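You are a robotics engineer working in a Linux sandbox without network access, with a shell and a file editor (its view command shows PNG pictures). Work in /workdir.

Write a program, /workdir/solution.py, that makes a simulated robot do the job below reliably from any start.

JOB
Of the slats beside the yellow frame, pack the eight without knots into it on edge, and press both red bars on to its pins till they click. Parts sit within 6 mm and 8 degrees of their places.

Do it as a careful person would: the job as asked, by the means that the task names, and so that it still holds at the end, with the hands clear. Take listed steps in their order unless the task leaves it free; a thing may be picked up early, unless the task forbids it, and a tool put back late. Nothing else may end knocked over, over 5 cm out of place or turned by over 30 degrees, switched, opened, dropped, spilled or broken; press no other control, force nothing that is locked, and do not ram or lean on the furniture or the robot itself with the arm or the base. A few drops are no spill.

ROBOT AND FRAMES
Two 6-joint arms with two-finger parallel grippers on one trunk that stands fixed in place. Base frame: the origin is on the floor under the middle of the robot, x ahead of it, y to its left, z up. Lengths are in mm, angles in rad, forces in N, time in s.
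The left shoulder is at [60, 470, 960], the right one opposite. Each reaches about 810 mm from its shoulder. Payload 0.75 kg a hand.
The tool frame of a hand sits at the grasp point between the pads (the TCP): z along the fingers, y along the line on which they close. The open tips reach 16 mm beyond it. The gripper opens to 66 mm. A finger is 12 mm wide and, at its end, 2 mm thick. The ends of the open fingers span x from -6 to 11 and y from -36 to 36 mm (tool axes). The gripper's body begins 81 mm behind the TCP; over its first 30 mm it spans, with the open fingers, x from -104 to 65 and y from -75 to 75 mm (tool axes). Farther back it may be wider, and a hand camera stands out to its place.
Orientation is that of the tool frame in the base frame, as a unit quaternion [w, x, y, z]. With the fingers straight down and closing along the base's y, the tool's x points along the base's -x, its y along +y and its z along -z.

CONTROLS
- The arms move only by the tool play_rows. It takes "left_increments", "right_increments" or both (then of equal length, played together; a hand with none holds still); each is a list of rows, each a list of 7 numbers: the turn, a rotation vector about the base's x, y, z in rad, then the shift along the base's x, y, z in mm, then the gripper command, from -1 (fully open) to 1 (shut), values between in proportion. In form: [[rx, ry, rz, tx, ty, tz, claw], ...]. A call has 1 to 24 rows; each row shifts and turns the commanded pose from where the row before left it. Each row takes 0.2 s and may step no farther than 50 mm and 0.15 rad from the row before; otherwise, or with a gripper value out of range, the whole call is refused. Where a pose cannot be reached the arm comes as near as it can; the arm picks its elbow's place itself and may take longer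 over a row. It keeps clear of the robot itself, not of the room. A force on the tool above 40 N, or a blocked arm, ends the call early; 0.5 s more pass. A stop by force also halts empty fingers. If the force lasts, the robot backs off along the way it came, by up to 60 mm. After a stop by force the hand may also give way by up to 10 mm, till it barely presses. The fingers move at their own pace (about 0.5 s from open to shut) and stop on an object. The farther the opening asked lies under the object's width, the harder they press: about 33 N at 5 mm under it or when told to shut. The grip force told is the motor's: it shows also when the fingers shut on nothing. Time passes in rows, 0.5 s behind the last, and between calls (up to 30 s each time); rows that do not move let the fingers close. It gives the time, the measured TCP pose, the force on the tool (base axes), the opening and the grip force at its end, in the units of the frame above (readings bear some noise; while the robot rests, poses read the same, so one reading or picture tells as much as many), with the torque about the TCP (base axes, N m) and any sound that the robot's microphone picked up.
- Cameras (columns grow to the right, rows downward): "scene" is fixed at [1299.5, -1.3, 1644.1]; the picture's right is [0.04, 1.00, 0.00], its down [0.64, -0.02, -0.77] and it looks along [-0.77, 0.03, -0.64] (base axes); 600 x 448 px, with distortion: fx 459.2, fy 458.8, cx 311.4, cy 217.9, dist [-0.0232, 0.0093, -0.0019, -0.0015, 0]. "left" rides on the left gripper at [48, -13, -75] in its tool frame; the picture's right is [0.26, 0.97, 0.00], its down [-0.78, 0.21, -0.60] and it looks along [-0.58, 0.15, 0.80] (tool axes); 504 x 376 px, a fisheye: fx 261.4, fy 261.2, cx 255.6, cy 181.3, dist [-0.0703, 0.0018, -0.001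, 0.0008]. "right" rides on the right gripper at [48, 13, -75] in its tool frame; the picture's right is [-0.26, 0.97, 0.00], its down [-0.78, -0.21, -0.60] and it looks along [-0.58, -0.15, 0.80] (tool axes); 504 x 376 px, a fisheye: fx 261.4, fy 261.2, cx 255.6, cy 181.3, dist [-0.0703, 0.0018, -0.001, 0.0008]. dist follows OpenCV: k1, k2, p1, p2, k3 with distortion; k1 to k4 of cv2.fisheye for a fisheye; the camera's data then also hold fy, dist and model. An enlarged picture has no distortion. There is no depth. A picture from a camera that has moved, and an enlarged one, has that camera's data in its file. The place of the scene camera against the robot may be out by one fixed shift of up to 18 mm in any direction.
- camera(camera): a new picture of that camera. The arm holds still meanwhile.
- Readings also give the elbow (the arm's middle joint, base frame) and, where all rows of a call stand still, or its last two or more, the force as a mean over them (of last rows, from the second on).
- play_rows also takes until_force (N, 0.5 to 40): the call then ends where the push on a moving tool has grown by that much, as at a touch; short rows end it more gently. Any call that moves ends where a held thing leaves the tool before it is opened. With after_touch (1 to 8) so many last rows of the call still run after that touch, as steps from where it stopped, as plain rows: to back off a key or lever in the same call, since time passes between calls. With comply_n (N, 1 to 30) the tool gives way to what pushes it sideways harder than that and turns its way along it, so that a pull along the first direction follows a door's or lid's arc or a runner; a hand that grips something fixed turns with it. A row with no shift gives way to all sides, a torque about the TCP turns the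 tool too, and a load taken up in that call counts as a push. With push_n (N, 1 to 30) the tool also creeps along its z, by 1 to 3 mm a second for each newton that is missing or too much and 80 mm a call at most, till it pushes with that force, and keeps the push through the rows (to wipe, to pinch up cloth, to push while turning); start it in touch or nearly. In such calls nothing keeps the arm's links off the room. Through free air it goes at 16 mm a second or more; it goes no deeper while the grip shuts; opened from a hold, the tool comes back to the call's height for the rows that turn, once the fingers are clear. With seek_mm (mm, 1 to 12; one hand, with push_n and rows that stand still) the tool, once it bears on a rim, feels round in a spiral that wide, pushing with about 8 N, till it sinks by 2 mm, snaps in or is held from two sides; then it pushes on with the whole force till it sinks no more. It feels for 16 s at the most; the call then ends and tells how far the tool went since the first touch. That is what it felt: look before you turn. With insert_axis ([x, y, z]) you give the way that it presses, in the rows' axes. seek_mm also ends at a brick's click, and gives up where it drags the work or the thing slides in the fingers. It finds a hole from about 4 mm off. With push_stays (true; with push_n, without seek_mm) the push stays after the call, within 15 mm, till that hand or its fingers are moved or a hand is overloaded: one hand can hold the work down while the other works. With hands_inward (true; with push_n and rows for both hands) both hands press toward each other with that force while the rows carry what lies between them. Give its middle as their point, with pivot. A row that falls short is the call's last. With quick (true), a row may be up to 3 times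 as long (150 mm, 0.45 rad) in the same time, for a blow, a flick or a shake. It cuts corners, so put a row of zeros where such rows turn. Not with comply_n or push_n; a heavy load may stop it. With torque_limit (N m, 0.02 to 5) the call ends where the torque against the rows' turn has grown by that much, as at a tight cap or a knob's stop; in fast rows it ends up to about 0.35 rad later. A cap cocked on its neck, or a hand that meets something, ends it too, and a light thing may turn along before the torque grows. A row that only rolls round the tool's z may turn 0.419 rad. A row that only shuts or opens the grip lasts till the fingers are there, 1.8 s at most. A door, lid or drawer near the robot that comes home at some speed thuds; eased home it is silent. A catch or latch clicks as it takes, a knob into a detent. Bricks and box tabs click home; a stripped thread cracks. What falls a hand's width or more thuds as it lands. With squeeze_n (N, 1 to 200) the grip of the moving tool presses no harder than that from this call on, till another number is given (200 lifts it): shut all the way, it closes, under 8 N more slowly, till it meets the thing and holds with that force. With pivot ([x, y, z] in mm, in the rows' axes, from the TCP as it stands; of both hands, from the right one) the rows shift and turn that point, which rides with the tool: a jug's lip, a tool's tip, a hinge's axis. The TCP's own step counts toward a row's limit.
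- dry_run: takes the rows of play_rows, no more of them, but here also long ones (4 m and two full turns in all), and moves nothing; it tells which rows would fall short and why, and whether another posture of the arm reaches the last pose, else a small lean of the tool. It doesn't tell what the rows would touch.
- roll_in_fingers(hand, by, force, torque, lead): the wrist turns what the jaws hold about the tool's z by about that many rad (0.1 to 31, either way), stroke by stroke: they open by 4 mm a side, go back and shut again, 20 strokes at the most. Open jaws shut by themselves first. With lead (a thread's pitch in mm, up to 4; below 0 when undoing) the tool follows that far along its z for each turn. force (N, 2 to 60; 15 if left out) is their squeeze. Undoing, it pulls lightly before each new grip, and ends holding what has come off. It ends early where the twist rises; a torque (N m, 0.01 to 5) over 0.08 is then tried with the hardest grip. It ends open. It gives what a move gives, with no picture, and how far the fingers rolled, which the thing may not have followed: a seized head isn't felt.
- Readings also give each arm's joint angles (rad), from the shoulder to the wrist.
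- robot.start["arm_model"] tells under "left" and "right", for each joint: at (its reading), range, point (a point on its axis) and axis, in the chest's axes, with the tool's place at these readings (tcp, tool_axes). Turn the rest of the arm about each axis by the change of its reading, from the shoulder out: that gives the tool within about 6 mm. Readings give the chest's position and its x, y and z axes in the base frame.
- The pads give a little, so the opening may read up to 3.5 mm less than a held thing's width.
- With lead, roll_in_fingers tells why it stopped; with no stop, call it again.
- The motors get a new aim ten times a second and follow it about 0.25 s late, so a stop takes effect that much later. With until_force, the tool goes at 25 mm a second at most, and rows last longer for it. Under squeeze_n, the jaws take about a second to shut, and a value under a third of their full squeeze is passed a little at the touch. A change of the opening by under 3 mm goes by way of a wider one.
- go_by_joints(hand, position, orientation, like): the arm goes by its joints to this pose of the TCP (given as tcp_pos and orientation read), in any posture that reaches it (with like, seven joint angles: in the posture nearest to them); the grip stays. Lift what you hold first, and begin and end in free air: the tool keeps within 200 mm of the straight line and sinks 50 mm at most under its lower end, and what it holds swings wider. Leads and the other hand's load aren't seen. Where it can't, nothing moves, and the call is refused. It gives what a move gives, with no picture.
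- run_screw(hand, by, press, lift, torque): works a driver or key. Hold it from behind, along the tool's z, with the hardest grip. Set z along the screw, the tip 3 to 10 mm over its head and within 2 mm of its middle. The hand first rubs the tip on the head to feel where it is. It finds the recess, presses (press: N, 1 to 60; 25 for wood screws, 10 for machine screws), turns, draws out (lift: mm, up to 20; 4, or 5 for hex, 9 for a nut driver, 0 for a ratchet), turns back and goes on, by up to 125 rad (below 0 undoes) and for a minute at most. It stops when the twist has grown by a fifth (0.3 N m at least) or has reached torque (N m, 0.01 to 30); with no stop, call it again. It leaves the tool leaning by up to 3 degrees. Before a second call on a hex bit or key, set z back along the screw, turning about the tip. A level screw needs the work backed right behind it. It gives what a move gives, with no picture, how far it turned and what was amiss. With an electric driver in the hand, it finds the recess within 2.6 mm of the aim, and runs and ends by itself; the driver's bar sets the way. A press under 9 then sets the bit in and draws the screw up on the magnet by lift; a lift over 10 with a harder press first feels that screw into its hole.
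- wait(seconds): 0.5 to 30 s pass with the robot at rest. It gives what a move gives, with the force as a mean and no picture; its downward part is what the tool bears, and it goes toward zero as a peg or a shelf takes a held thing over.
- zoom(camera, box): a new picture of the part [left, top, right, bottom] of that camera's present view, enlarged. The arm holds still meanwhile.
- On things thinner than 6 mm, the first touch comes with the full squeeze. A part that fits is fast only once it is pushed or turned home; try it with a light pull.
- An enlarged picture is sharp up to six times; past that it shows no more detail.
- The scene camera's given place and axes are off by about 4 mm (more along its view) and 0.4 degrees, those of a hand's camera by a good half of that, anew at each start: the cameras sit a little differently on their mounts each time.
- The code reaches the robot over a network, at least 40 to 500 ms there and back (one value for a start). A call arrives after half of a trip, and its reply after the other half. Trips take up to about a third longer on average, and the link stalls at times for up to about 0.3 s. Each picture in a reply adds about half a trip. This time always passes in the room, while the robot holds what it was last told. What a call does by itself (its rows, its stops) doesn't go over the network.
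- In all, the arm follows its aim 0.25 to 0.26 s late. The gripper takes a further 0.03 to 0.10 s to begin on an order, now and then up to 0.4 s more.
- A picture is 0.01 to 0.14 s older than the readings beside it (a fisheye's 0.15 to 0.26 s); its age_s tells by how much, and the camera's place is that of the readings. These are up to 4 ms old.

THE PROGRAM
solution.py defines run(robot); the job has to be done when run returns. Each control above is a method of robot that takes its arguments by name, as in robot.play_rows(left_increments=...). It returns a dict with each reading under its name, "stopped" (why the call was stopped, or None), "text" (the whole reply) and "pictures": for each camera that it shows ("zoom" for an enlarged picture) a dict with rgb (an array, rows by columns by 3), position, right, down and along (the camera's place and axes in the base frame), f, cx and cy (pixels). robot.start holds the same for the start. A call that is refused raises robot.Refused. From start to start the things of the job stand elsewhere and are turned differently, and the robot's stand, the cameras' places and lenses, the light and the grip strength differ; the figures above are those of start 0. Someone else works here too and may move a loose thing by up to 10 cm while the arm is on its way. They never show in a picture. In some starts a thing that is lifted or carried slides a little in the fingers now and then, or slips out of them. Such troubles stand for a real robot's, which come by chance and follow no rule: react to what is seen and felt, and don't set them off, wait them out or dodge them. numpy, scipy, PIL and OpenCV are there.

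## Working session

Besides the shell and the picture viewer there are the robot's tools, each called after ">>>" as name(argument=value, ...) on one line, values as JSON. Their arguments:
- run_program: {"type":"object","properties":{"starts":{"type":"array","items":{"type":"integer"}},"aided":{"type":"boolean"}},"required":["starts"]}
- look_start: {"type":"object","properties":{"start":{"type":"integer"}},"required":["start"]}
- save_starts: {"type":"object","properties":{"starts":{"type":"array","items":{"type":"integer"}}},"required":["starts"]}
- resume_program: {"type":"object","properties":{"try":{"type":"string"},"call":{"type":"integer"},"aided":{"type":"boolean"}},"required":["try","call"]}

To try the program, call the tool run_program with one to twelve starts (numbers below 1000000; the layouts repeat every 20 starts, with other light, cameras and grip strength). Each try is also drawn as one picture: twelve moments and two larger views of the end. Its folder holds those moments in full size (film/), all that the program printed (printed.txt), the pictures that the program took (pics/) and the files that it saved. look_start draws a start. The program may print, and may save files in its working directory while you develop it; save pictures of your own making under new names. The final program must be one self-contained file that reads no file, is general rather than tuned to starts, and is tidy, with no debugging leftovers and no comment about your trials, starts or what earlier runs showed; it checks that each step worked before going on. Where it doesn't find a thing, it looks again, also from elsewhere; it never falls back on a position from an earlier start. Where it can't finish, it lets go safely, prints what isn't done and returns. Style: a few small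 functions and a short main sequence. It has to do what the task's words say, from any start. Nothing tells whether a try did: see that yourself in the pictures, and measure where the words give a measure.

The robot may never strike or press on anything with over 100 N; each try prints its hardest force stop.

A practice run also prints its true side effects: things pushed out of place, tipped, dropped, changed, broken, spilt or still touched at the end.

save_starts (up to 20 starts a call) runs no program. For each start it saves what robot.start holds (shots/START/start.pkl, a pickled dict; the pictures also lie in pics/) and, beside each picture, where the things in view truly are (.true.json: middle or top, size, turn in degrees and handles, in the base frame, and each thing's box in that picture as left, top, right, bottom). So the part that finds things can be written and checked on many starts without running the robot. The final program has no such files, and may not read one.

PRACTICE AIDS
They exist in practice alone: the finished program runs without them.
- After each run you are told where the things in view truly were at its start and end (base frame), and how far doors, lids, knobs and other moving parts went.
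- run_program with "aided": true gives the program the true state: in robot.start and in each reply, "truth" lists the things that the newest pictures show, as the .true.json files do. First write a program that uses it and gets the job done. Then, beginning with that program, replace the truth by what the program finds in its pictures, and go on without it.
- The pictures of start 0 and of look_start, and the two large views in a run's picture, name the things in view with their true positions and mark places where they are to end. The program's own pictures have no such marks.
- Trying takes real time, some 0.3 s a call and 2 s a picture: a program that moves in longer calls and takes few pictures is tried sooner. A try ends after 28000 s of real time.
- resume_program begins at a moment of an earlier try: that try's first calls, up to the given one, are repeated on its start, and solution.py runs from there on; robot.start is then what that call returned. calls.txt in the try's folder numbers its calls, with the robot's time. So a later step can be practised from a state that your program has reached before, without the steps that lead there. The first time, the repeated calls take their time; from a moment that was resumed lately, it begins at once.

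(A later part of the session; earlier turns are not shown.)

```bash
cd /workdir; cat src/60_plan.py src/70_steps.py
```

```text
# ---------------------------------------------------------------- choosing grips and poses

FACE, EDGE, HALF_TURN = rx(np.pi), rx(np.pi / 2), pose(axes=rz(np.pi))
LEANS = np.radians(np.arange(0, 46, 5))


def back(distance):
    return pose([0, 0, -distance])


def upper_side(T):
    """The side of a part at this pose that is up. If it leans, that is its face, unless it leans steeply."""
    return EDGE if abs(T[2, 1]) > 1.6 * abs(T[2, 2]) else FACE


def grip(solid, side, along, lean, roll=0, depth=None):
    """The tool's pose in a part's frame: the tips go depth deep from this side, and the hand leans toward -x."""
    depth = depth or (20 if side is EDGE else 13.5)
    tip = [along, 0, depth - np.abs(side[:, 2]) @ solid.size / 2 - 6 * np.sin(lean)]
    return pose(axes=side) @ pose(tip, ry(lean) @ rz(roll)) @ back(16)


def middle_grips(solid):
    """(cost, grip) for the grips with which a part goes into its place."""
    return [(0.6 * lean, grip(solid, EDGE if solid is SLAT else FACE, 8 * np.sin(lean), lean)) for lean in LEANS]


def second_grip(solid, first, grips):
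    """The cost and the best of these grips for a second hand, which has to keep clear of the first."""
    hand, options = hand_shape(span(solid, first) + 12), []
    for cost, G in grips:
        room = clearance(hand, first, hand_shape(span(solid, G) + 20), G)
        options.append((cost + (4 / room if room > 10 else 110 - room), G))
    return min(options, key=lambda option: option[0])


def end_grips(solid, side, then):
    """(cost, grip) for grips from this side near an end, with the cost of one of the grips that then follow."""
    options, costs = [], {0.4: 0.6, 0.5: 0.15, 0.66: 0.2, 0.8: 0.24, 0.9: 0.6}
    for share, lean, roll in itertools.product(costs, LEANS[::3], (0, np.pi)):
        G = grip(solid, side, -share * solid.size[0] / 2, lean, roll)
        if not (roll and lean > 0.3):
            options.append((costs[share] + 0.4 * lean + 0.1 * roll + second_grip(solid, HALF_TURN @ G, then)[0], G))
    return options


def span(solid, G):
    """How wide a part is between the fingers."""
    return np.abs(G[:3, 1]) @ solid.size


def rate(arm, places, grips):
    """The least cost of holding a part at each of these places, also lifted off them, and the index of that grip."""
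    tools = np.asarray(places)[..., None, :, :] @ [G for _, G in grips]
    costs = [cost for cost, _ in grips] + arm.strain(tools) + 0.5 * arm.strain(shifted(tools, [0, 0, 85]))
    return costs.min(-1), costs.argmin(-1)


def crowding(bench, opening, T, parts=()):
    """The cost of how near a hand at this pose comes to the robot's base, the table, the frame and these parts."""
    around = [(FRAME, bench.frame.pose), (PINS, bench.frame.pose), *shapes(parts)]
    near = [clearance(hand_shape(opening), T, *one) for one in around if norm(one[1][:3, 3] - T[:3, 3]) < 300]
    body = apply(T, HAND_CORNERS[HAND_CORNERS[:, 2] < -30])
    room = min(8, ROBOT_BASE.distance(body), body[:, 2].min() - bench.table, *near)
    return 0.2 * (8 - room) + 2 * max(0, 1 - room)


def plan_pick(bench, arm, part, grips):
    """The cost of the best way to pick a part up; the part's pose, turned end for end if need be; and the grip.

    A part that stands on edge may also be taken higher up, which keeps the fingers above its neighbours.
    """
    others, options = [one for one in bench.loose + bench.built[1:] if one is not part], []
    side = upper_side(part.pose)
    grips = grips + [(cost + 2, shifted(G, -12 * side[:, 2])) for cost, G in grips if side is EDGE]
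    for T, (cost, G) in itertools.product((part.pose, part.pose @ pose(axes=side @ rz(np.pi) @ side.T)), grips):
        cost = rate(arm, T, [(cost, G)])[0]
        options.append((cost + (cost < 100 and crowding(bench, span(part.solid, G) + 9, T @ G, others)), T, G))
    return min(options, key=lambda option: option[0])


def plan_meeting(bench, giver, taker, G, goal):
    """The cost and the pose of the giver's load that suit both arms best, low over the table and beside the frame."""
    part, area = giver.load, np.array([[bench.row + 10, -230], [bench.row + 60, 230]])
    grips = {giver: inv(part.pose), taker: G}
    corners = np.vstack([part.solid.corners, *(apply(T, HAND_CORNERS[::2]) for T in grips.values())])
    random = np.random.default_rng(0)
    turns, spots = Rotation.random(6000, random), random.uniform(*area, (6000, 2))
    for width in (0.2, 0.1, 0.04, 0):
        axes = turns.as_matrix()
        height = -(axes[:, 2] @ corners.T).min(1)
        places = pose(np.c_[spots, bench.level + height], axes)
        across = bench.placer.side * (inv(bench.frame.pose) @ places)[:, 1] @ np.c_[part.solid.corners, np.ones(8)].T
        costs = 0.015 * height + 0.006 * np.maximum(across.max(1) + 170, 0)
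        costs += sum(arm.strain(places @ T) + 0.3 * arm.strain(places @ T @ back(70)) for arm, T in grips.items())
        for arm, T in [(giver, part.place()), (taker, goal)][:1 + (taker is bench.placer)]:
            costs += 0.3 * norm(arm.joints_for(places @ grips[arm]) - arm.joints_for(T @ grips[arm]), axis=1)
        best = np.repeat(np.argsort(costs)[:20], 75)
        turns = Rotation.from_rotvec(random.normal(0, width, (len(best), 3))) * turns[best]
        spots = np.clip(spots[best] + random.normal(0, 150 * width, (len(best), 2)), *area)
    return costs.min(), places[costs.argmin()]


def next_slot(bench, gap, height=0, tilt=0):
    """A slat's pose in the frame, at a gap from the pack's face and with its top tilted away from it."""
    side = bench.placer.side
    axes = rx(np.pi / 2 - side * tilt)
    return pose([0, bench.face + side * gap, BED + height] + axes @ [0, 25, -side * 7.5], axes)


def pushers(side):
    """(cost, tool pose) for shut fingers that push with their tips, at the origin, away from the given side."""
    return [(0.3 * abs(lean), pose([30 * np.sin(lean), 0, 0], rx(-0.4 * side) @ ry(-lean) @ DOWN) @ back(16))
            for lean in LEANS - 0.35]


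def seat(side, x):
    """A bar's pose in the frame, with its -x end to the given side."""
    return pose([x, 0, POST_TOP + 8], rz(-side * np.pi / 2))


def plan_frame(bench, arm):
    """Where the frame should stand so that the arm reaches the places that are left in it; None if it may stay."""
    steps = np.array(list(itertools.product(np.arange(-0.2, 0.21, 0.1), range(0, -81, -20), range(0, 141, 20))))
    places = pose(bench.frame.pose[:3, 3] + steps[:, [1, 2, 2]] * [1, arm.side, 0],
                  [rz(turn) @ bench.frame.pose[:3, :3] for turn in steps[:, 0]])
    costs = 0.004 * norm(steps * [150, 1, 1], axis=1) + (2.5 if bench.packed else 0.7) * (np.abs(steps).max(1) > 1e-6)
    costs += rate(arm, places @ next_slot(bench, 0), middle_grips(SLAT))[0]
    costs += rate(arm, places @ seat(arm.side, PIN_X + 12), middle_grips(BAR))[0]
    for index in np.argsort(costs):
        T = places[index]
        if np.abs(steps[index]).max() < 1e-6:
            return None
        if T[0, 3] > bench.row - 22 and all(clearance(FRAME, T, part.solid, part.pose) > 15 for part in bench.loose):
            return T


def plan_rest(bench, arm):
    """The tool's pose that sets its load down on a free spot in the row of parts."""
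    part, options, around = arm.load, [], shapes(bench.loose) + [(FOOTPRINT, bench.frame.pose)]
    for y, turn, roll in itertools.product(range(-600, 601, 10), (0, np.pi), np.arange(4) * np.pi / 2):
        T = arm.raised(pose([bench.row, y, 0], rz(turn) @ rx(roll)) @ inv(part.pose), bench.table + 1)
        cost = arm.strain(T) + arm.strain(shifted(T, [0, 0, 85])) + 20 * (1 + T[2, 2]) ** 2
        if cost < 20:
            room = min(clearance(part.solid, T @ part.pose, *one) for one in around)
            options.append((cost + 20 / max(room, 0.5) + crowding(bench, arm.width + 10, T, bench.loose), T))
    return min(options, key=lambda option: option[0], default=(0, arm.taken_at))[1]


# ---------------------------------------------------------------- the steps

def slide_clear(bench, arm, part, G):
    """If a part lies flat and too near another for this grip, slides it away with the fingertips pressed on it."""
    def room(shift):
        fingers, around = hand_shape(span(part.solid, G) + 9, True), {bench.frame, *bench.loose} - {part}
        return min(clearance(fingers, shifted(part.pose, shift) @ G, *one) for one in shapes(around))

    shift = max((y * part.pose[:3, 1] for y in (-16, 16)), key=room)
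    if upper_side(part.pose) is FACE and not bench.is_raised(part) and room(np.zeros(3)) < 1.5 < room(shift):
        arm.opening = 12
        arm.travel(shifted(part.pose @ G, [0, 0, 60]), bench.level)
        bench.look([arm], [part])
        arm.settle(shifted(part.pose @ G, [0, 0, 17]), 2)
        arm.press(5, shift)
        arm.withdraw()
        part.pose, part.doubt = shifted(part.pose, shift), spread([0.003, 0.003, 0.04], [3, 5, 1])


def pick(bench, arm, part, G):
    """Picks a loose part up with this grip. After one that lay on others, all of them have to be found anew."""
    def tool(height):
        return part.pose @ shifted(G, -height * upper_side(part.pose)[:, 2])

    arm.opening = span(part.solid, G) + 9
    arm.travel(tool(70), bench.level)
    bench.look([arm], [part])
    arm.move(tool(34))
    bench.look([arm], [part], 8)
    arm.settle(tool(18 + 6 * (upper_side(part.pose) is EDGE)))
    arm.move(tool(0), 5)
    bench.look([arm], [part], 6)
    bench.surveyed &= not bench.is_raised(part)
    arm.take(part, G)
    bench.loose.remove(part)
    arm.move(shifted(arm.place(), [0, 0, 30]))


def lay_down(bench, arm):
    """Puts what a hand holds back on the table."""
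    T = plan_rest(bench, arm)
    arm.travel(shifted(T, [0, 0, 25]), bench.level)
    arm.play([np.r_[0, 0, 0, 0, 0, -4]] * 7, until_force=10)
    arm.open(min(66, arm.width + 10))
    arm.withdraw()


def hand_over(bench, giver, taker, grips, place):
    """Passes the giver's load, which is on its way to this place in the frame, to the taker."""
    part, plans = giver.load, []
    on_edge = span(part.solid, grips[0][1]) < 20
    for alike in [part.pose @ pose(axes=turn(np.pi)) for turn in ((rz, rx, ry) if on_edge else (rz,))] + [part.pose]:
        part.pose = alike
        cost, G = second_grip(part.solid, inv(alike), grips)
        more, T = plan_meeting(bench, giver, taker, G, bench.frame.pose @ place)
        plans.append((cost + more, T, G, alike))
    _, T, G, part.pose = min(plans, key=lambda plan: plan[0])
    giver.travel(T @ inv(part.pose), bench.level)
    taker.opening = min(66, span(part.solid, G) + 20)
    taker.travel(part.place() @ G @ back(70), part.corners()[:, 2].max() + 15)
    bench.look([taker, giver], [part])
    taker.settle(part.place() @ G @ back(22), 2)
    bench.look([taker], [part], 8)
    taker.settle(part.place() @ G)
    taker.take(part, G)
    giver.open(min(66, giver.width + 16))
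    giver.move(giver.place() @ back(70))
    bench.park(giver)


def fetch(bench, part, place):
    """Brings a part into the placer's hand, gripped so that it reaches this place in the frame."""
    placer, helper = bench.placer, bench.helper
    relay = [(0, grip(part.solid, FACE, -0.27 * part.solid.size[0], 0.6, depth=21))]

    def last_grips():
        T = bench.frame.pose @ place
        return [(min(rate(placer, T, [(cost, G)])[0], 50 + cost) + crowding(bench, span(part.solid, G) + 6, T @ G), G)
                for cost, G in middle_grips(part.solid)]

    if not part.holder:
        side, least = upper_side(part.pose), min(cost for cost, _ in last_grips())
        ways = [(helper, end_grips(part.solid, side, last_grips())),
                (placer, end_grips(part.solid, side, [(1 + least, relay[0][1])]))]
        ways += [(placer, last_grips())] * int((side is EDGE) == (part.solid is SLAT) and least < 5)
        plans = [(*plan_pick(bench, arm, part, grips), arm) for arm, grips in ways]
        _, part.pose, G, arm = min(plans, key=lambda plan: plan[0])
        slide_clear(bench, arm, part, G)
        pick(bench, arm, part, G)
    if part.holder is placer and (abs(inv(part.pose)[0, 3]) > 25 or part.pose[2, 2] > 0.5):
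        hand_over(bench, placer, helper, relay, place)
    if part.holder is helper:
        draw_frame_near(bench)
        hand_over(bench, helper, placer, last_grips(), place)


def draw_frame_near(bench):
    """Draws the frame by its nearest post, if the placer would not reach the places that are left in it."""
    arm, frame, post = bench.placer, bench.frame, block(19.4, 15.8, 2 * POST_TOP, yellow)
    grips = [(0.6 * lean, pose([-PIN_X, arm.side * 70, 0]) @ grip(post, FACE, 0, lean, depth=30)) for lean in LEANS]
    for _ in range(3 if len(bench.packed) < 7 else 0):
        goal = plan_frame(bench, arm)
        if goal is None:
            return
        G = grips[rate(arm, frame.pose, grips)[1]][1]
        bench.park(bench.helper)
        arm.opening = 36
        arm.travel(shifted(frame.pose @ G, [0, 0, 60]), bench.level)
        bench.look([arm], bench.built)
        arm.settle(frame.pose @ G, 2)
        arm.shut(post.size[1])
        arm.settle(goal @ G, 3, 4)
        arm.take_aim()
        arm.open(36)
        arm.move(shifted(arm.place(), [0, 0, 60]))
        frame.pose, frame.doubt = goal, spread([0.003, 0.003, 0.04], [5, 5, 1])
        bench.look([arm], bench.built, 25)
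        bench.park(arm)


def guide(bench, slat):
    """Gives the tool's pose that holds the slat at a gap from the pack's face, at a height and a tilt."""
    return lambda *where: bench.frame.pose @ next_slot(bench, *where) @ inv(slat.pose)


def let_go(bench, slat, place):
    """Opens the fingers from a slat that is to stand at this place in the frame, and sees that it does."""
    arm = bench.placer
    arm.open(20)
    slat.holder, slat.pose, slat.doubt = bench.frame, place, spread(0.02, 2)
    arm.move(shifted(arm.place(), [0, 0, 50]), 5)
    arm.open(66)
    bench.look([arm], [slat, *bench.built], 10)
    if bench.miss(slat, place)[2] > 6:
        raise Trouble("a slat does not stand on the frame's bed")


def stand(bench, slat):
    """Stands a slat on the frame's bed, with room for a finger between it and the pack."""
    arm, tool, gap = bench.placer, guide(bench, slat), min(19, GAP - 19 - 15 * len(bench.packed))
    fetch(bench, slat, next_slot(bench, gap))
    arm.travel(tool(gap - 5, 76), bench.level)
    bench.look([arm], [slat, *bench.built])
    arm.settle(tool(gap - 5, 60), 2)
    arm.move(tool(gap - 3, 26))
    bench.look([arm], [slat, *bench.built], 6)
    arm.settle(tool(gap - 1, 19))
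    arm.settle(tool(gap, 0), 1, 4)
    bench.look([arm], [slat, *bench.built], 6)
    if bench.miss(slat, next_slot(bench, gap))[2] > 7:
        raise Trouble("a slat does not go down into the frame")
    let_go(bench, slat, next_slot(bench, gap))


def close_up(bench, slat):
    """Pushes a standing slat, low down, till it is against the pack's face."""
    arm, side, home = bench.placer, bench.placer.side, next_slot(bench, 0)

    def tips(gap):
        return bench.frame.pose @ pose([0, bench.face + side * (17 + gap), BED + 16])

    G = pushers(side)[rate(arm, tips(0), pushers(side))[1]][1]
    for beyond in 2.5, 4, 5.5:
        gap = bench.miss(slat, home)[1]
        arm.opening = 0
        arm.travel(shifted(tips(gap + 8) @ G, [0, 0, 55]), bench.level)
        arm.settle(tips(gap + 8) @ G, 2)
        arm.move(tips(-beyond) @ G, 3)
        arm.move(tips(8) @ G)
        arm.move(shifted(tips(8) @ G, [0, 0, 65]))
        slat.pose, slat.doubt = shifted(home, [slat.pose[0, 3], 0, 0]), spread(0.02, 2)
        arm.open(66)
        bench.look([arm], [slat, *bench.built], 10)
        if bench.miss(slat, home)[1] < 3.5:
            return
    raise Trouble("a slat does not close up to the pack")


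def tuck_in(bench, slat):
    """Puts the last slat into the gap: tilted, so that one edge goes in first, then upright, and lets it slide home."""
    arm, tool, tilt = bench.placer, guide(bench, slat), -0.33
    fetch(bench, slat, next_slot(bench, 0, 30, tilt))
    arm.travel(tool(4, 76, tilt), bench.level)
    bench.look([arm], [slat, *bench.built])
    arm.settle(tool(4, 58, tilt))
    bench.look([arm], [slat, *bench.built], 6)
    arm.settle(tool(5, 55, tilt))
    arm.move(tool(5, 44, tilt), 3)
    arm.move(tool(0, 44, tilt), 2)
    arm.move(tool(0.5, 38, tilt / 2), 3)
    bench.look([arm], [slat, *bench.built], 6)
    if bench.miss(slat, next_slot(bench, 0, 38, tilt / 2))[2] > 9:
        raise Trouble("the last slat does not go into the gap")
    height = 28 - apply(inv(slat.pose), [[-6, 0, 16], [6, 0, 16]])[:, 1].min()
    arm.move(tool(2, height), 4)
    for _ in range(3):
        bench.look([arm], [slat, *bench.built], 6)
        if bench.miss(slat, next_slot(bench, 2, height))[::2].max() < 2:
            break
        arm.settle(tool(2, height))
    let_go(bench, slat, next_slot(bench, 2))


def stands_in_frame(bench, slat):
    """Whether a loose slat stands in the frame already, upright or leaning on the pack; if so, that is noted."""
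    leeway = [0.31, 0.04, 0.2, 8, GAP - 15 * len(bench.packed) - 5, 4]
    for turn in np.eye(3), rx(np.pi), ry(np.pi), rz(np.pi):
        T = inv(bench.frame.pose) @ slat.place() @ pose(axes=turn)
        if not slat.holder and (np.abs(step_between(next_slot(bench, 0, 0, -0.19), T)) < leeway).all():
            slat.holder, slat.pose = bench.frame, T
            bench.loose.remove(slat)
            return True
    return False


def pack(bench, slat):
    """Adds a slat to the pack."""
    last = len(bench.packed) == 7
    if not stands_in_frame(bench, slat):
        (tuck_in if last else stand)(bench, slat)
    if not last:
        close_up(bench, slat)
    slat.pose = pose(slat.pose[:3, 3] * [1, 1, 0] + [0, 0, BED + 25.5], rx(np.pi / 2))
    bench.set_packed([*bench.packed, slat])
    bench.park(bench.placer)


def press_on(bench, bar, place):
    """Sets the placer's bar on the pins at this place in the frame and presses it; tells whether it clicked."""
    def tool(height):
        return bench.frame.pose @ shifted(place, [0, 0, height]) @ inv(bar.pose)

    arm = bench.placer
    arm.travel(tool(34), bench.level)
    bench.look([arm], [bar, *bench.built])
    arm.settle(tool(19))
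    bench.look([arm], [bar, *bench.built], 6)
    arm.settle(tool(17), 0.7)
    arm.clicked = False
    arm.move(tool(4), 3)
    for force, options in (10, {}), (12, {"seek_mm": 5}), (20, {}):
        if not arm.clicked:
            arm.press(force, **options)
    return arm.clicked


def clip(bench, bar):
    """Clips a bar on the far pins, or else on the near ones. One that goes down without a click is turned over."""
    arm, place = bench.placer, seat(bench.placer.side, -PIN_X if bench.clipped else PIN_X)
    for turned in False, True:
        fetch(bench, bar, place)
        if press_on(bench, bar, place):
            break
        if turned or bench.miss(bar, place)[2] > 5:
            raise Trouble("a bar does not click")
        arm.withdraw()
        bar.pose = bar.pose @ pose(axes=FACE)
    arm.open(40)
    bar.holder, bar.pose, bar.doubt = bench.frame, place, spread(0.003, 0.5)
    bench.clipped.append(bar)
    arm.withdraw()
    bench.park(arm)


def next_part(bench):
    """The part that is in a hand; else one that lies on something; else the one nearest to the frame."""
    parts = [arm.load for arm in bench.arms if arm.load] or bench.usable()
    if not parts:
        raise Trouble("the next part is not found")
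    beside = bench.frame.pose[1, 3] + 30 * bench.placer.side
    bench.current = min(parts, key=lambda part: (not bench.is_raised(part), abs(part.pose[1, 3] - beside)))
    return bench.current


def clear_hands(bench, empty):
    """Takes the hands out of whatever they were at; if they are to be empty, they put down what they hold."""
    for arm in sorted(bench.arms, key=lambda arm: bool(arm.load)):
        if not arm.load:
            arm.open(min(66, max(arm.width + 6, 20)))
        arm.withdraw()
    for arm in sorted(bench.arms, key=lambda arm: bool(arm.load)):
        if arm.load and empty:
            lay_down(bench, arm)
        bench.park(arm)


def run(robot):
    """Adds one part after the other. After a failure it clears the hands, finds the parts anew and tries again."""
    bench, failures = Bench(robot), 0
    while failures < 9:
        try:
            if failures:
                clear_hands(bench, empty=failures > 1)
            if len(bench.clipped) == 2 or failures > 6:
                break
            if not bench.surveyed:
                bench.survey(failures)
            part = next_part(bench)
            (pack if part.solid is SLAT else clip)(bench, part)
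            failures = 0
        except (Trouble, robot.Refused) as trouble:
            print(f"A step failed: {trouble}.")
            bench.surveyed, failures = False, failures + 1
    if len(bench.clipped) < 2:
        print(f"Not done: only {len(bench.packed)} of 8 slats are packed and {len(bench.clipped)} of 2 bars are on.")
```

```bash
cd /workdir; cat dev/research.py; cat dev/ev.sh; cat dev/inject.py; cat dev/hooks.py; cat dev/t15.py; cat dev/cmp15.sh
```

```text
# replays the searches of a dev run offline: research.py RUN [call...]
exec(open('dev/replay.py').read())
def searches(r):
    d=f'runs/{r}'; log=[l.split() for l in open(d+'/log.txt') if re.match(r' *\d+ +\d+\.\d ',l)]; J=np.loadtxt(d+'/joints.txt')
    calls=[l.split() for l in open(d+'/calls.txt')]; off=len(calls)-int(log[-1][0])
    files=[f for n,f in sorted((int(os.path.basename(f).split('_')[0]),f[:-4]) for f in glob.glob(d+'/pics/*.png')) if n]
    nums=[int(w[0])-off for w in calls if w[-1] in ('camera','zoom') and int(w[0])>off]; pics=dict(zip(nums[::-1],files[::-1]))
    for i,w in enumerate(log):
        if len(w)>2 and w[2]=='search':
            c,y=int(w[0]),float(w[3]); nxt=next((v for v in log[i:] if len(v)>2 and re.fullmatch(r'look\d+',v[2])),None) or next(v for v in log[i::-1] if len(v)>2 and re.fullmatch(r'look\d+',v[2]))
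            b=restore(f'{d}/pre{nxt[2][4:]}.pkl'); b.scene=View({**b.scene.data,'rgb':np.zeros((448,600,3))})
            n=max(k for k in pics if k<c and not pics[k].endswith(('zoom','scene'))); a=next(a for a in b.arms if pics[n].endswith(a.hand))
            a.q=J[(J[:,0]<n)&(J[:,1]==a.side)][-1,16:22]; views=[View(load(pics[n-1]),b.gains['scene']),View(load(pics[n]),b.gains[a.hand])]; views[1].pose=a.camera()
            end=next((v[0] for v in log[i:] if len(v)>2 and v[2]=='survey'),None)
            yield c,b,np.array([b.row,y,b.table]),views,[*shapes(b.built),(hand_shape(66,True),a.place())],[' '.join(v[3:]) for v in log if v[0]==end and v[2]=='odd']
if __name__=='__main__':
    for c,b,spot,views,hid,odd in searches(sys.argv[1]):
        if sys.argv[2:] and str(c) not in sys.argv[2:]: continue
        solid=b.to_do()[0]; starts=[*lying_guesses(views,solid,spot),*propped_guesses(views,solid,spot)]; print(c,odd,len(starts)); best=(0,)
        for s in starts:
            poses,shares=locate_twice(views,solid,s,spread([0.06,0.06,0.05],[5,5,6]),10,hid)
            print('  ',brief(Part(solid,s,0)),[brief(Part(solid,T,0)) for T in poses],np.round(shares,2).tolist()); best=max(best,(shares[0],poses[0]),key=lambda x:x[0])
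        ims=[]
        for v in views:
            T=inv(v.pose)@best[1]; p,ac,e=match_outline(v,solid,T,2.5,[]); ok=np.abs(((e-v.pixels(apply(T,p)))*ac).sum(1))<1.3; uv=v.pixels(apply(T,solid.corners)); k=4
            lo,hi=np.maximum(uv.min(0)-20,0).astype(int)*k,(uv.max(0)+20).astype(int)*k; ims.append(overlay(v,[(T,(p,ok))],k)[lo[1]:hi[1],lo[0]:hi[0]])
        sheet(ims,2)
#!/bin/bash
# ev.sh RUN_START [from_call [to_call]] : events of a try
grep "TROUBLE\|odd\|DROP\|survey\|search\|next\|lay_down\|draw_frame\|Error\|stopped" runs/$1/log.txt | awk -v a=${2:-0} -v b=${3:-99999} '$1>=a && $1<=b' | sed -E 's/^ *([0-9]+) +[0-9.]+ +/\1 /; s/\.0([],/])/\1/g; s/array//; s/ +/ /g' | awk '/ search /{printf "%s ", "s"$3":"$4; next} {print}' | cut -c1-170

# ---- experiment: let go of parts on purpose
class _X: rng = None; n = {'slat': 0, 'bar': 0}
_play = Arm.play
def play(self, rows, **k):
    f = sys._getframe(1); names = []
    while f: names.append(f.f_code.co_name); f = f.f_back
    if _X.rng is None: _X.rng = np.random.default_rng(int(self.robot.start['pictures']['scene']['rgb'].sum()))
    if self.load and 'travel' in names and not {'park', 'lay_down'} & set(names) and _X.n[_name(self.load)] < (3 if self.load.solid is BAR else 4) and _X.rng.random() < (0.25 if 'hand_over' in names else 0.08) * (2.5 if self.load.solid is BAR else 1):
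        cut = max(1, int(len(rows) * _X.rng.uniform(0.05, 1))); _X.n[_name(self.load)] += 1
        _play(self, rows[:cut]); self.opening = min(66, self.width + 7)
        L('DROP', _name(self.load), cut, len(rows), self.load.place()[:3, 3], [n for n in names if n in ('hand_over', 'stand', 'tuck_in', 'clip')]); _play(self, rows[cut:cut + 3] + [np.zeros(6)])
        self.opening = 0; _play(self, [np.zeros(6)] * 2); self.aim = None
        return 'it left the tool'
    return _play(self, rows, **k)
Arm.play = play


# ================================================================ dev hooks
import pickle, sys, traceback, base64, zlib
from PIL import Image
np.set_printoptions(precision=1, suppress=True, linewidth=250)
_log = open('log.txt', 'w', buffering=1)
def heading(T): return np.arctan2(T[1, 0], T[0, 0])
class _D: calls = 0; clock = 0; truth = None; n = 0; bench = None; fits = None; all = []
def L(*a): print(f'{_D.calls:4d} {_D.clock:6.1f}', *a, file=_log)
class _Proxy:
    def __init__(s, r): s._r = r; s.start = r.start; s.Refused = r.Refused
    def __getattr__(s, k):
        f = getattr(s._r, k)
        def g(**kw):
            r = f(**kw); _D.calls += 1; _D.clock = r.get('clock', _D.clock)
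            if r.get('truth'): _D.truth = r['truth']
            _D.reply = r
            extra = [l for l in r['text'].split('\n') if not l.startswith(('clock', 'left', 'right', 'chest'))]
            if k not in ('camera', 'zoom') and (r['stopped'] or extra): L('REPLY', k, [e[:80] for e in extra])
            return r
        return g
_fit = fit
def fit(sights, *a):
    out = _fit(sights, *a); _D.fits = (sights, out, [s[2](0 * out[0]) for s in sights], [s[2](out[0]) for s in sights]); _D.all.append(_D.fits); return out
def _name(p): return 'slat' if p.solid is SLAT else 'bar' if p.solid is BAR else 'frame' if p.solid is FRAME else 'pack'
def _st(s): return np.r_[np.degrees(s[:3]), s[3:]]
_look = Bench.look
def look(self, arms, parts, *a, **k):
    before = [p.pose for p in parts]; who = sys._getframe(1).f_code.co_name
    _D.all = []; _dump(self, f'pre{_D.n + 1:03d}', parts)
    try: return _look(self, arms, parts, *a, **k)
    finally:
        _D.fits = min(_D.all, key=lambda f: norm(nudged(before[0], f[1][0][:6]) - parts[0].pose)); who += '' if len(_D.all) == 1 else f' try{[f is _D.fits for f in _D.all].index(True)}/{len(_D.all)}'
        sights, (x, C, found), pre, post = _D.fits; _D.n += 1; ims = {}
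        for s, f, T in zip(sights, found, post):
            im = ims.setdefault(id(s[0]), cv2.resize(s[0].data['rgb'], None, fx=1, fy=1).copy())
            for uv, ok in zip(s[0].pixels(apply(T, f[0])), f[1]):
                u, v = np.round(uv).astype(int)
                if 0 <= v < im.shape[0] and 0 <= u < im.shape[1]: im[v, u] = (0, 255, 0) if ok else (255, 0, 255)
        W = Image.new('RGB', (sum(i.shape[1] for i in ims.values()), max(i.shape[0] for i in ims.values()))); o = 0
        for i in ims.values(): W.paste(Image.fromarray(i), (o, 0)); o += i.shape[1]
        W.save(f'look{_D.n:03d}.jpg', quality=92)
        L(f'look{_D.n:03d}', who, arms[0].hand[0] if arms else '', ' '.join(f'{f[1].sum()}/{len(f[1])}' for f in found), 'ends', *[f'{sum(f[1][abs(f[0][:, 0]) > p.solid.size[0] / 2 - 1.5].sum() for s, f in zip(sights, found) if s[1] is p.solid)}/{sum((abs(f[0][:, 0]) > p.solid.size[0] / 2 - 1.5).sum() for s, f in zip(sights, found) if s[1] is p.solid)}' for p in parts],
          'cam', _st(step_between(inv(pre[0]), inv(post[0]))), *[f'{_name(p)}{_st(step_between(b, p.pose))}' for p, b in zip(parts, before)])
        if who.split()[0] in ('stand', 'let_go', 'tuck_in', 'press_on', 'close_up') and len(parts) > 1:
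            rel = inv(self.frame.pose) @ parts[0].place(); want = pose(axes=EDGE) if parts[0].solid is SLAT else seat(self.placer.side, 0)
            L('     in frame', rel[:3, 3], _st(step_between(want, rel))[:3])
            if _D.truth and any('frame' in t['name'] for t in _D.truth):
                f = [t for t in _D.truth if 'frame' in t['name']][0]; F = pose(np.array(f['centre']) - [0, 0, 40], rz(np.radians(f['yaw'] % 180 - 90)))
                near = [(apply(inv(F), t['centre']), t) for t in _D.truth if t is not f]
                L('     truth', *[f"{c}{(t.get('yaw', 0) - f['yaw']) % 180 - 90:.0f}/{t.get('tilt')}" for c, t in sorted(near, key=lambda n: n[0][1] * self.placer.side) if abs(c[1]) < 75 and abs(c[0]) < 100])
Bench.look = look
_settle = Arm.settle
def settle(self, T, *a, **k):
    c = _D.calls; _settle(self, T, *a, **k); L('  settle', self.hand[0], _D.calls - c, _st(step_between(T, self.place())))
Arm.settle = settle
_move = Arm.move
def move(self, T, *a, **k):
    _move(self, T, *a, **k)
    if sys._getframe(1).f_code.co_name != 'settle': L('  move', self.hand[0], _st(step_between(T, self.place())), 'F', np.array(_D.reply[self.hand + '_contact_force']), 'w', self.width)
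Arm.move = move
_shut = Arm.shut
def shut(self, *a, **k):
    T = self.place()
    try: _shut(self, *a, **k)
    finally: L('  shut', self.hand[0], self.width, _D.reply[self.hand + '_grasp_force'], _st(step_between(T, self.place())))
Arm.shut = shut
_open = Arm.open
def _opened(self, *a, **k):
    T = self.place(); _open(self, *a, **k); L('  open', self.hand[0], self.width, _st(step_between(T, self.place())))
Arm.open = _opened
_follow = Arm.follow; _jl = open('joints.txt', 'w', buffering=1)
def follow(self, path):
    q0, r0 = self.q, self.rising; who = sys._getframe(1).f_code.co_name; _follow(self, path)
    print(_D.calls, self.side, int(who == 'settle'), int(bool(self.load)), *np.round(np.r_[q0, path[-1], self.q, self.aim, self.rising, r0], 4), file=_jl)
Arm.follow = follow
def _dump(b, name=None, parts=()):
    b.looked = list(parts)
    def enc(o, seen):
        if isinstance(o, (Arm, Part, Bench)):
            if id(o) not in seen: seen[id(o)] = None; seen[id(o)] = (type(o).__name__, {k: enc(v, seen) for k, v in vars(o).items() if k not in ('robot', 'scene', 'reply')})
            return ('ref', id(o))
        if isinstance(o, Solid): return ([('solid', k) for k in ('SLAT', 'BAR', 'FRAME') if globals()[k] is o] + [('pack', o.boxes)])[0]
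        if isinstance(o, list): return ('list', [enc(v, seen) for v in o])
        return ('val', o)
    seen = {}; root = enc(b, seen)
    pickle.dump((root, seen, {k: (v if k != 'rgb' else np.broadcast_to(v[:1, :1], v.shape) if not name else v[:2, :2]) for k, v in b.scene.data.items()}), open(f'{name}.pkl' if name else f'state_{_D.calls}.pkl', 'wb'))
def _restore(blob, robot):
    root, seen, scene = pickle.loads(zlib.decompress(base64.b64decode(blob)))
    objs = {k: object.__new__(globals()[c]) for k, (c, _) in seen.items()}
    def dec(e): return objs[e[1]] if e[0] == 'ref' else globals()[e[1]] if e[0] == 'solid' else Solid(e[1], wood, SLAT.radius) if e[0] == 'pack' else [dec(v) for v in e[1]] if e[0] == 'list' else e[1]
    for k, (_, d) in seen.items(): vars(objs[k]).update({n: dec(v) for n, v in d.items()}); objs[k].robot = robot
    b = dec(root); b.scene = View(scene); return b
def _step(name):
    f = globals()[name]
    def g(bench, *a, **k):
        _D.bench = bench
        if name in CHECKPOINTS: _dump(bench)
        L('==', name, len(bench.packed), *[x.hand for x in a if isinstance(x, Arm)])
        try: return f(bench, *a, **k)
        except Trouble as t:
            if not hasattr(t, 'told'):
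                t.told = 1; L('TROUBLE', name, t, *[(a.hand[0], a.place()[:3, 3]) for a in bench.arms if a.load]); _truth(bench.robot, f'trouble{_D.calls}')
            raise
    globals()[name] = g
CHECKPOINTS = ('pack', 'clip')
for _n in ('pick', 'hand_over', 'pack', 'clip', 'lay_down'): _step(_n)
def _truth(robot, name):
    r = robot.camera(camera='scene'); Image.fromarray(r['pictures']['scene']['rgb']).save(name + '.jpg')
    odd = [x for x in r.get('truth') or [] if ('slat' in x['name'] or 'bar' in x['name']) and not (x['centre'][2] in (807, 808) and x.get('tilt', 0) in (0, 180)) and not (x['centre'][2] == 841 and abs(x.get('tilt', 0) - 90) < 3)]
    if odd: L('   odd', *[f"{x['name'][:3]}{x['centre']}/{x.get('yaw')}/{x.get('tilt')}" for x in odd])
_survey = Bench.survey
def survey(self, failures=0):
    _survey(self, failures); _truth(self.robot, f'survey{_D.calls}'); L('survey', [int(sum(p.solid is o and (p.knots > KNOTTY) == k for p in self.loose)) for o, k in ((SLAT, 0), (SLAT, 1), (BAR, 0))], self.frame.pose[:3, 3], round(np.degrees(heading(self.frame.pose)), 1))
Bench.survey = survey
_search = Bench.search
def search(self, solids, y):
    out = list(_search(self, solids, y)); L('search', round(y), len(out)); return out
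Bench.search = search
_pf = plan_frame
def plan_frame(b, a):
    T = _pf(b, a)
    if T is not None: L('== draw_frame_near', len(b.packed), (T - b.frame.pose)[:2, 3], round(np.degrees(heading(T) - heading(b.frame.pose))))
    return T
_np = next_part
def next_part(b):
    p = _np(b); T = p.place(); L('next', _name(p), T[:3, 3], round(np.degrees(heading(T))), round(np.degrees(np.arccos(min(1, abs(T[2, 2]))))), 'held' if p.holder else ''); return p
_run = run
def run(robot):
    try: (main if 'main' in globals() else _run)(_Proxy(robot))
    except Exception: L(traceback.format_exc()); print(traceback.format_exc()[-300:])
    L('END')
exec(open('dev/t14.py').read().split("if __name__")[0])
import multiprocessing as mp
def one(f):
    d,tr,built=setup(f); out=[]; t0=time.time()
    b=object.__new__(Bench); b.frame=Part(FRAME,d['frame'],None); b.table=d['frame'][2,3]; b.clipped=[]; b.scene=View(d["scene"]); b.rejects=[]; b.loose=[]; b.row=d['row']; b.current=None
    b.set_packed([Part(SLAT,p,None) for p in d['packed']])
    zs=[View(z) for z in d['zooms']]; it=iter(zs); b.zoom=lambda *a: next(it); used=[]
    odd=[c for t,c in tr if c[2]>b.table+12 and not (abs(c[2]-b.table-41)<2 and any(norm(apply(d['frame'],p[:3,3])-c)<6 for p in d['packed']))]
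    if odd: b.current=Part(SLAT,pose(odd[-1]),None)
    def search(solids,y):
        k=int(np.argmin([abs(h[2][1,3]-y) for h in d['hands']]))
        if k in used: return []
        used.append(k); p,C,Th,w=d['hands'][k]; v=View(p); v.pose=C; spot=np.array([b.row,np.clip(y,Th[1,3]-60,Th[1,3]+60),b.table])
        z=min(zs,key=lambda z:z.off_centre(spot))
        return [s for solid in (SLAT,BAR) for s in find_strays([z,v],solid,[*lying_guesses([z,v],solid,spot),*propped_guesses([z,v],solid,spot)],b.table,built+[(hand_shape(66,True),Th)])]
    b.search=search; b.find_loose(bool(odd),0); seen=set()
    for p in b.loose:
        t,e,a=nearest(p.pose,tr); dup=id(t) in seen; seen.add(id(t)); tilt=np.degrees(np.arccos(abs(p.pose[2,2])))
        bad=dup or norm(e)>7 or (p.knots>KNOTTY)!=('knotty' in t['name']) or abs(tilt-min(t.get('tilt',0),180-t.get('tilt',0)))>10
        if bad or t['centre'][2]>812: out.append(f"\n      {'BAD' if bad else 'ok '} {t['name'][:6]}{t['centre']}/{t.get('tilt')} e{e} a{a:.0f} tilt{tilt:.0f} k{p.knots:.2f}")
    miss=[t for t,c in tr if id(t) not in seen and not any(norm(apply(d['frame'],p[:3,3])-c)<6 for p in d['packed'])]
    k=[p.knots for p in b.loose if p.solid is SLAT]
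    return f"{f[9:-4]} searched{used} {time.time()-t0:.0f}s knots {max(x for x in k if x<KNOTTY):.2f}/{min([x for x in k if x>KNOTTY]+[9]):.2f} "+' '.join(f"MISS {t['name'][:6]}{t['centre']}" for t in miss)+''.join(out)
fs=[f'runs/014_start{n}.pkl' for n in sys.argv[1:]] or sorted(glob.glob('runs/014_*/drop*.pkl'))
cv2.setNumThreads(1)
with mp.get_context('fork').Pool(2) as p:
    for r in p.imap(one,fs): print(r,flush=True)
f(){ sed -E 's/ [0-9]+s knots [0-9./]+//; s/(ok .*\]\/[0-9]+) e.*/\1/; s/(BAD.*\]\/[0-9]+) e\[[^]]*\] a-?[0-9]+/\1/' $1; }
diff <(f /tmp/t15_old.txt) <(f /tmp/t15_new.txt) | cut -c1-170
```

```bash
cd /workdir; diff -r /tmp/src_028 src; ls runs | tail -30
```

```text
diff -r /tmp/src_028/30_vision.py src/30_vision.py
205,206c205,212
< def stray_guesses(views, solid, spot):
<     """Yields poses in which a part may lie near the spot: flat, tilted or on edge, on the table or higher up."""
---
> def guesses_near(view, solid, spot, height, roll, count):
>     """The best guesses for the pose of a part that rests, so rolled, this high above the table near the spot."""
>     found = guesses([view], spot + [-190, -190, height], (200, 190), solid, roll)
>     return list(itertools.islice(found, count))
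> 
> 
> def lying_guesses(views, solid, spot):
>     """Yields poses in which a part may lie near the spot: flat, leaning or on edge, on the table or higher up."""
208,210c214,243
<         for score, T in itertools.islice(guesses([view], spot + [-190, -190, height], (200, 190), solid, roll), 4):
<             for tilt in (0, 0.4, -0.4)[:3 if height == 0 and not roll else 1] if score > 12 else ():
<                 yield shifted(T, [0, 0, 20 * abs(tilt)]) @ pose(axes=rx(tilt))
---
>         tilts = [0] if roll or height > BED else [0, 0.4, -0.4, 0.8, -0.8]
>         for score, T in guesses_near(view, solid, spot, height, roll, 4):
>             for tilt in tilts if score > 12 else ():
>                 rise = (np.abs(rx(tilt)) @ solid.size - solid.size)[2] / 2
>                 yield shifted(T, [0, 0, rise]) @ pose(axes=rx(tilt))
> 
> 
> def propped_guesses(views, solid, spot):
>     """Yields poses with one end on the table and the other propped up, along a line that both pictures show."""
>     eyes = np.array([view.pose[:3, 3] for view in views])
>     for roll in 0, np.pi / 2:
>         for pair in itertools.product(*(guesses_near(view, solid, spot, 20, roll, 8) for view in views)):
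>             normals = np.array([np.cross(T[:3, 3] - eye, T[:3, 0]) for (_, T), eye in zip(pair, eyes)])
>             foot, slope = (np.linalg.pinv([*normals, [0, 0, 1]]) @ np.c_[[*(normals * eyes).sum(1), 0], [0, 0, 1]]).T
>             pitch = np.arctan2(1, norm(slope[:2]))
>             axes = rz(np.arctan2(slope[1], slope[0])) @ ry(-pitch) @ rx(roll)
>             middle = foot + slope * (spot[2] + np.abs(axes[2]) @ solid.size / 2)
>             if 0.1 < pitch < 1 and norm(middle - spot) < 200:
>                 yield from (pose(middle + along * axes[:, 0], axes) for along in (-12, 0, 12))
> 
> 
> def stray_fits(views, solid, start, hidden_by):
>     """Yields (evidence, share, pose) for fits from this start. A fair one is fitted again with its roll left free."""
>     doubt = spread([0.06, 0.06, 0.05], [5, 5, 6])
>     poses, shares = locate_twice(views, solid, start, doubt, 10, hidden_by)
>     yield from ((np.mean(shares), share, T) for T, share in zip(poses, shares))
>     if shares[0] > 0.45:
>         roll = np.pad(0.3 * start[:3, 0], (0, 3))
>         T, share = locate(views, solid, poses[0], doubt + np.outer(roll, roll), 10, hidden_by)
>         yield share - 0.13, share, T
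216,218c249,250
<         poses, shares = locate_twice(views, solid, start, spread([0.06, 0.06, 0.05], [5, 5, 6]), 10, hidden_by)
<         for T, share in zip(poses, shares):
<             if np.mean(shares) > 0.7 + (T[2, 3] - table) / 1000 and apply(T, solid.corners)[:, 2].min() > table - 5:
---
>         for evidence, share, T in stray_fits(views, solid, start, hidden_by):
>             if evidence > 0.7 + (T[2, 3] - table) / 1000 and apply(T, solid.corners)[:, 2].min() > table - 5:
diff -r /tmp/src_028/50_bench.py src/50_bench.py
159c159,160
<         starts = [*stray_guesses(views, solid, spot), *([self.current.place()] if self.current else [])]
---
>         starts = [*lying_guesses(views, solid, spot), *propped_guesses(views, solid, spot)]
>         starts += [self.current.place()] if self.current else []
162,163c163,167
<     def find_loose(self, in_doubt):
<         """Finds the slats and bars. In doubt, and while some are missing, it searches from where the last one was."""
---
>     def find_loose(self, in_doubt, aside):
>         """Finds the slats and bars.
> 
>         In doubt, and while some are missing, it searches outward from a spot so far aside of where the last one was.
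>         """
174c178
<         for y in lost + np.array(sorted(range(-1300, 1301, 130), key=abs)):
---
>         for y in lost + aside + np.array(sorted(range(-1300, 1301, 130), key=abs)):
196c200
<             self.find_loose(in_doubt=failures > 1)
---
>             self.find_loose(in_doubt=failures > 1, aside=(45, -45, 0)[failures % 3] if failures > 2 else 0)
diff -r /tmp/src_028/60_plan.py src/60_plan.py
14,15c14,15
<     """The side of a part at this pose that is up."""
<     return EDGE if abs(T[2, 1]) > abs(T[2, 2]) else FACE
---
>     """The side of a part at this pose that is up. If it leans, that is its face, unless it leans steeply."""
>     return EDGE if abs(T[2, 1]) > 1.6 * abs(T[2, 2]) else FACE
62c62
<     """The cost of how near a hand at this pose comes to the robot's base, to the frame and to these parts."""
---
>     """The cost of how near a hand at this pose comes to the robot's base, the table, the frame and these parts."""
65c65,66
<     room = min(8, ROBOT_BASE.distance(apply(T, HAND_CORNERS)), *near)
---
>     body = apply(T, HAND_CORNERS[HAND_CORNERS[:, 2] < -30])
>     room = min(8, ROBOT_BASE.distance(body), body[:, 2].min() - bench.table, *near)
70c71,74
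<     """The cost of the best way to pick a part up; the part's pose, turned end for end if need be; and the grip."""
---
>     """The cost of the best way to pick a part up; the part's pose, turned end for end if need be; and the grip.
> 
>     A part that stands on edge may also be taken higher up, which keeps the fingers above its neighbours.
>     """
72a77
>     grips = grips + [(cost + 2, shifted(G, -12 * side[:, 2])) for cost, G in grips if side is EDGE]
diff -r /tmp/src_028/70_steps.py src/70_steps.py
6c6
<     """If a part lies too near another for this grip, slides it away with the fingertips pressed on it."""
---
>     """If a part lies flat and too near another for this grip, slides it away with the fingertips pressed on it."""
12c12
<     if not bench.is_raised(part) and room(np.zeros(3)) < 1.5 < room(shift):
---
>     if upper_side(part.pose) is FACE and not bench.is_raised(part) and room(np.zeros(3)) < 1.5 < room(shift):
027_start216
027_start219
028_start220
028_start221
028_start222
028_start223
028_start224
028_start225
028_start226
028_start227
028_start228
028_start229
028_start230
028_start231
030_start228
031_start228
032_start228
033_start228
034_start240
034_start241
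034_start243
034_start244
034_start245
034_start247
034_start250
034_start251
034_start253
034_start254
034_start256
034_start259
```

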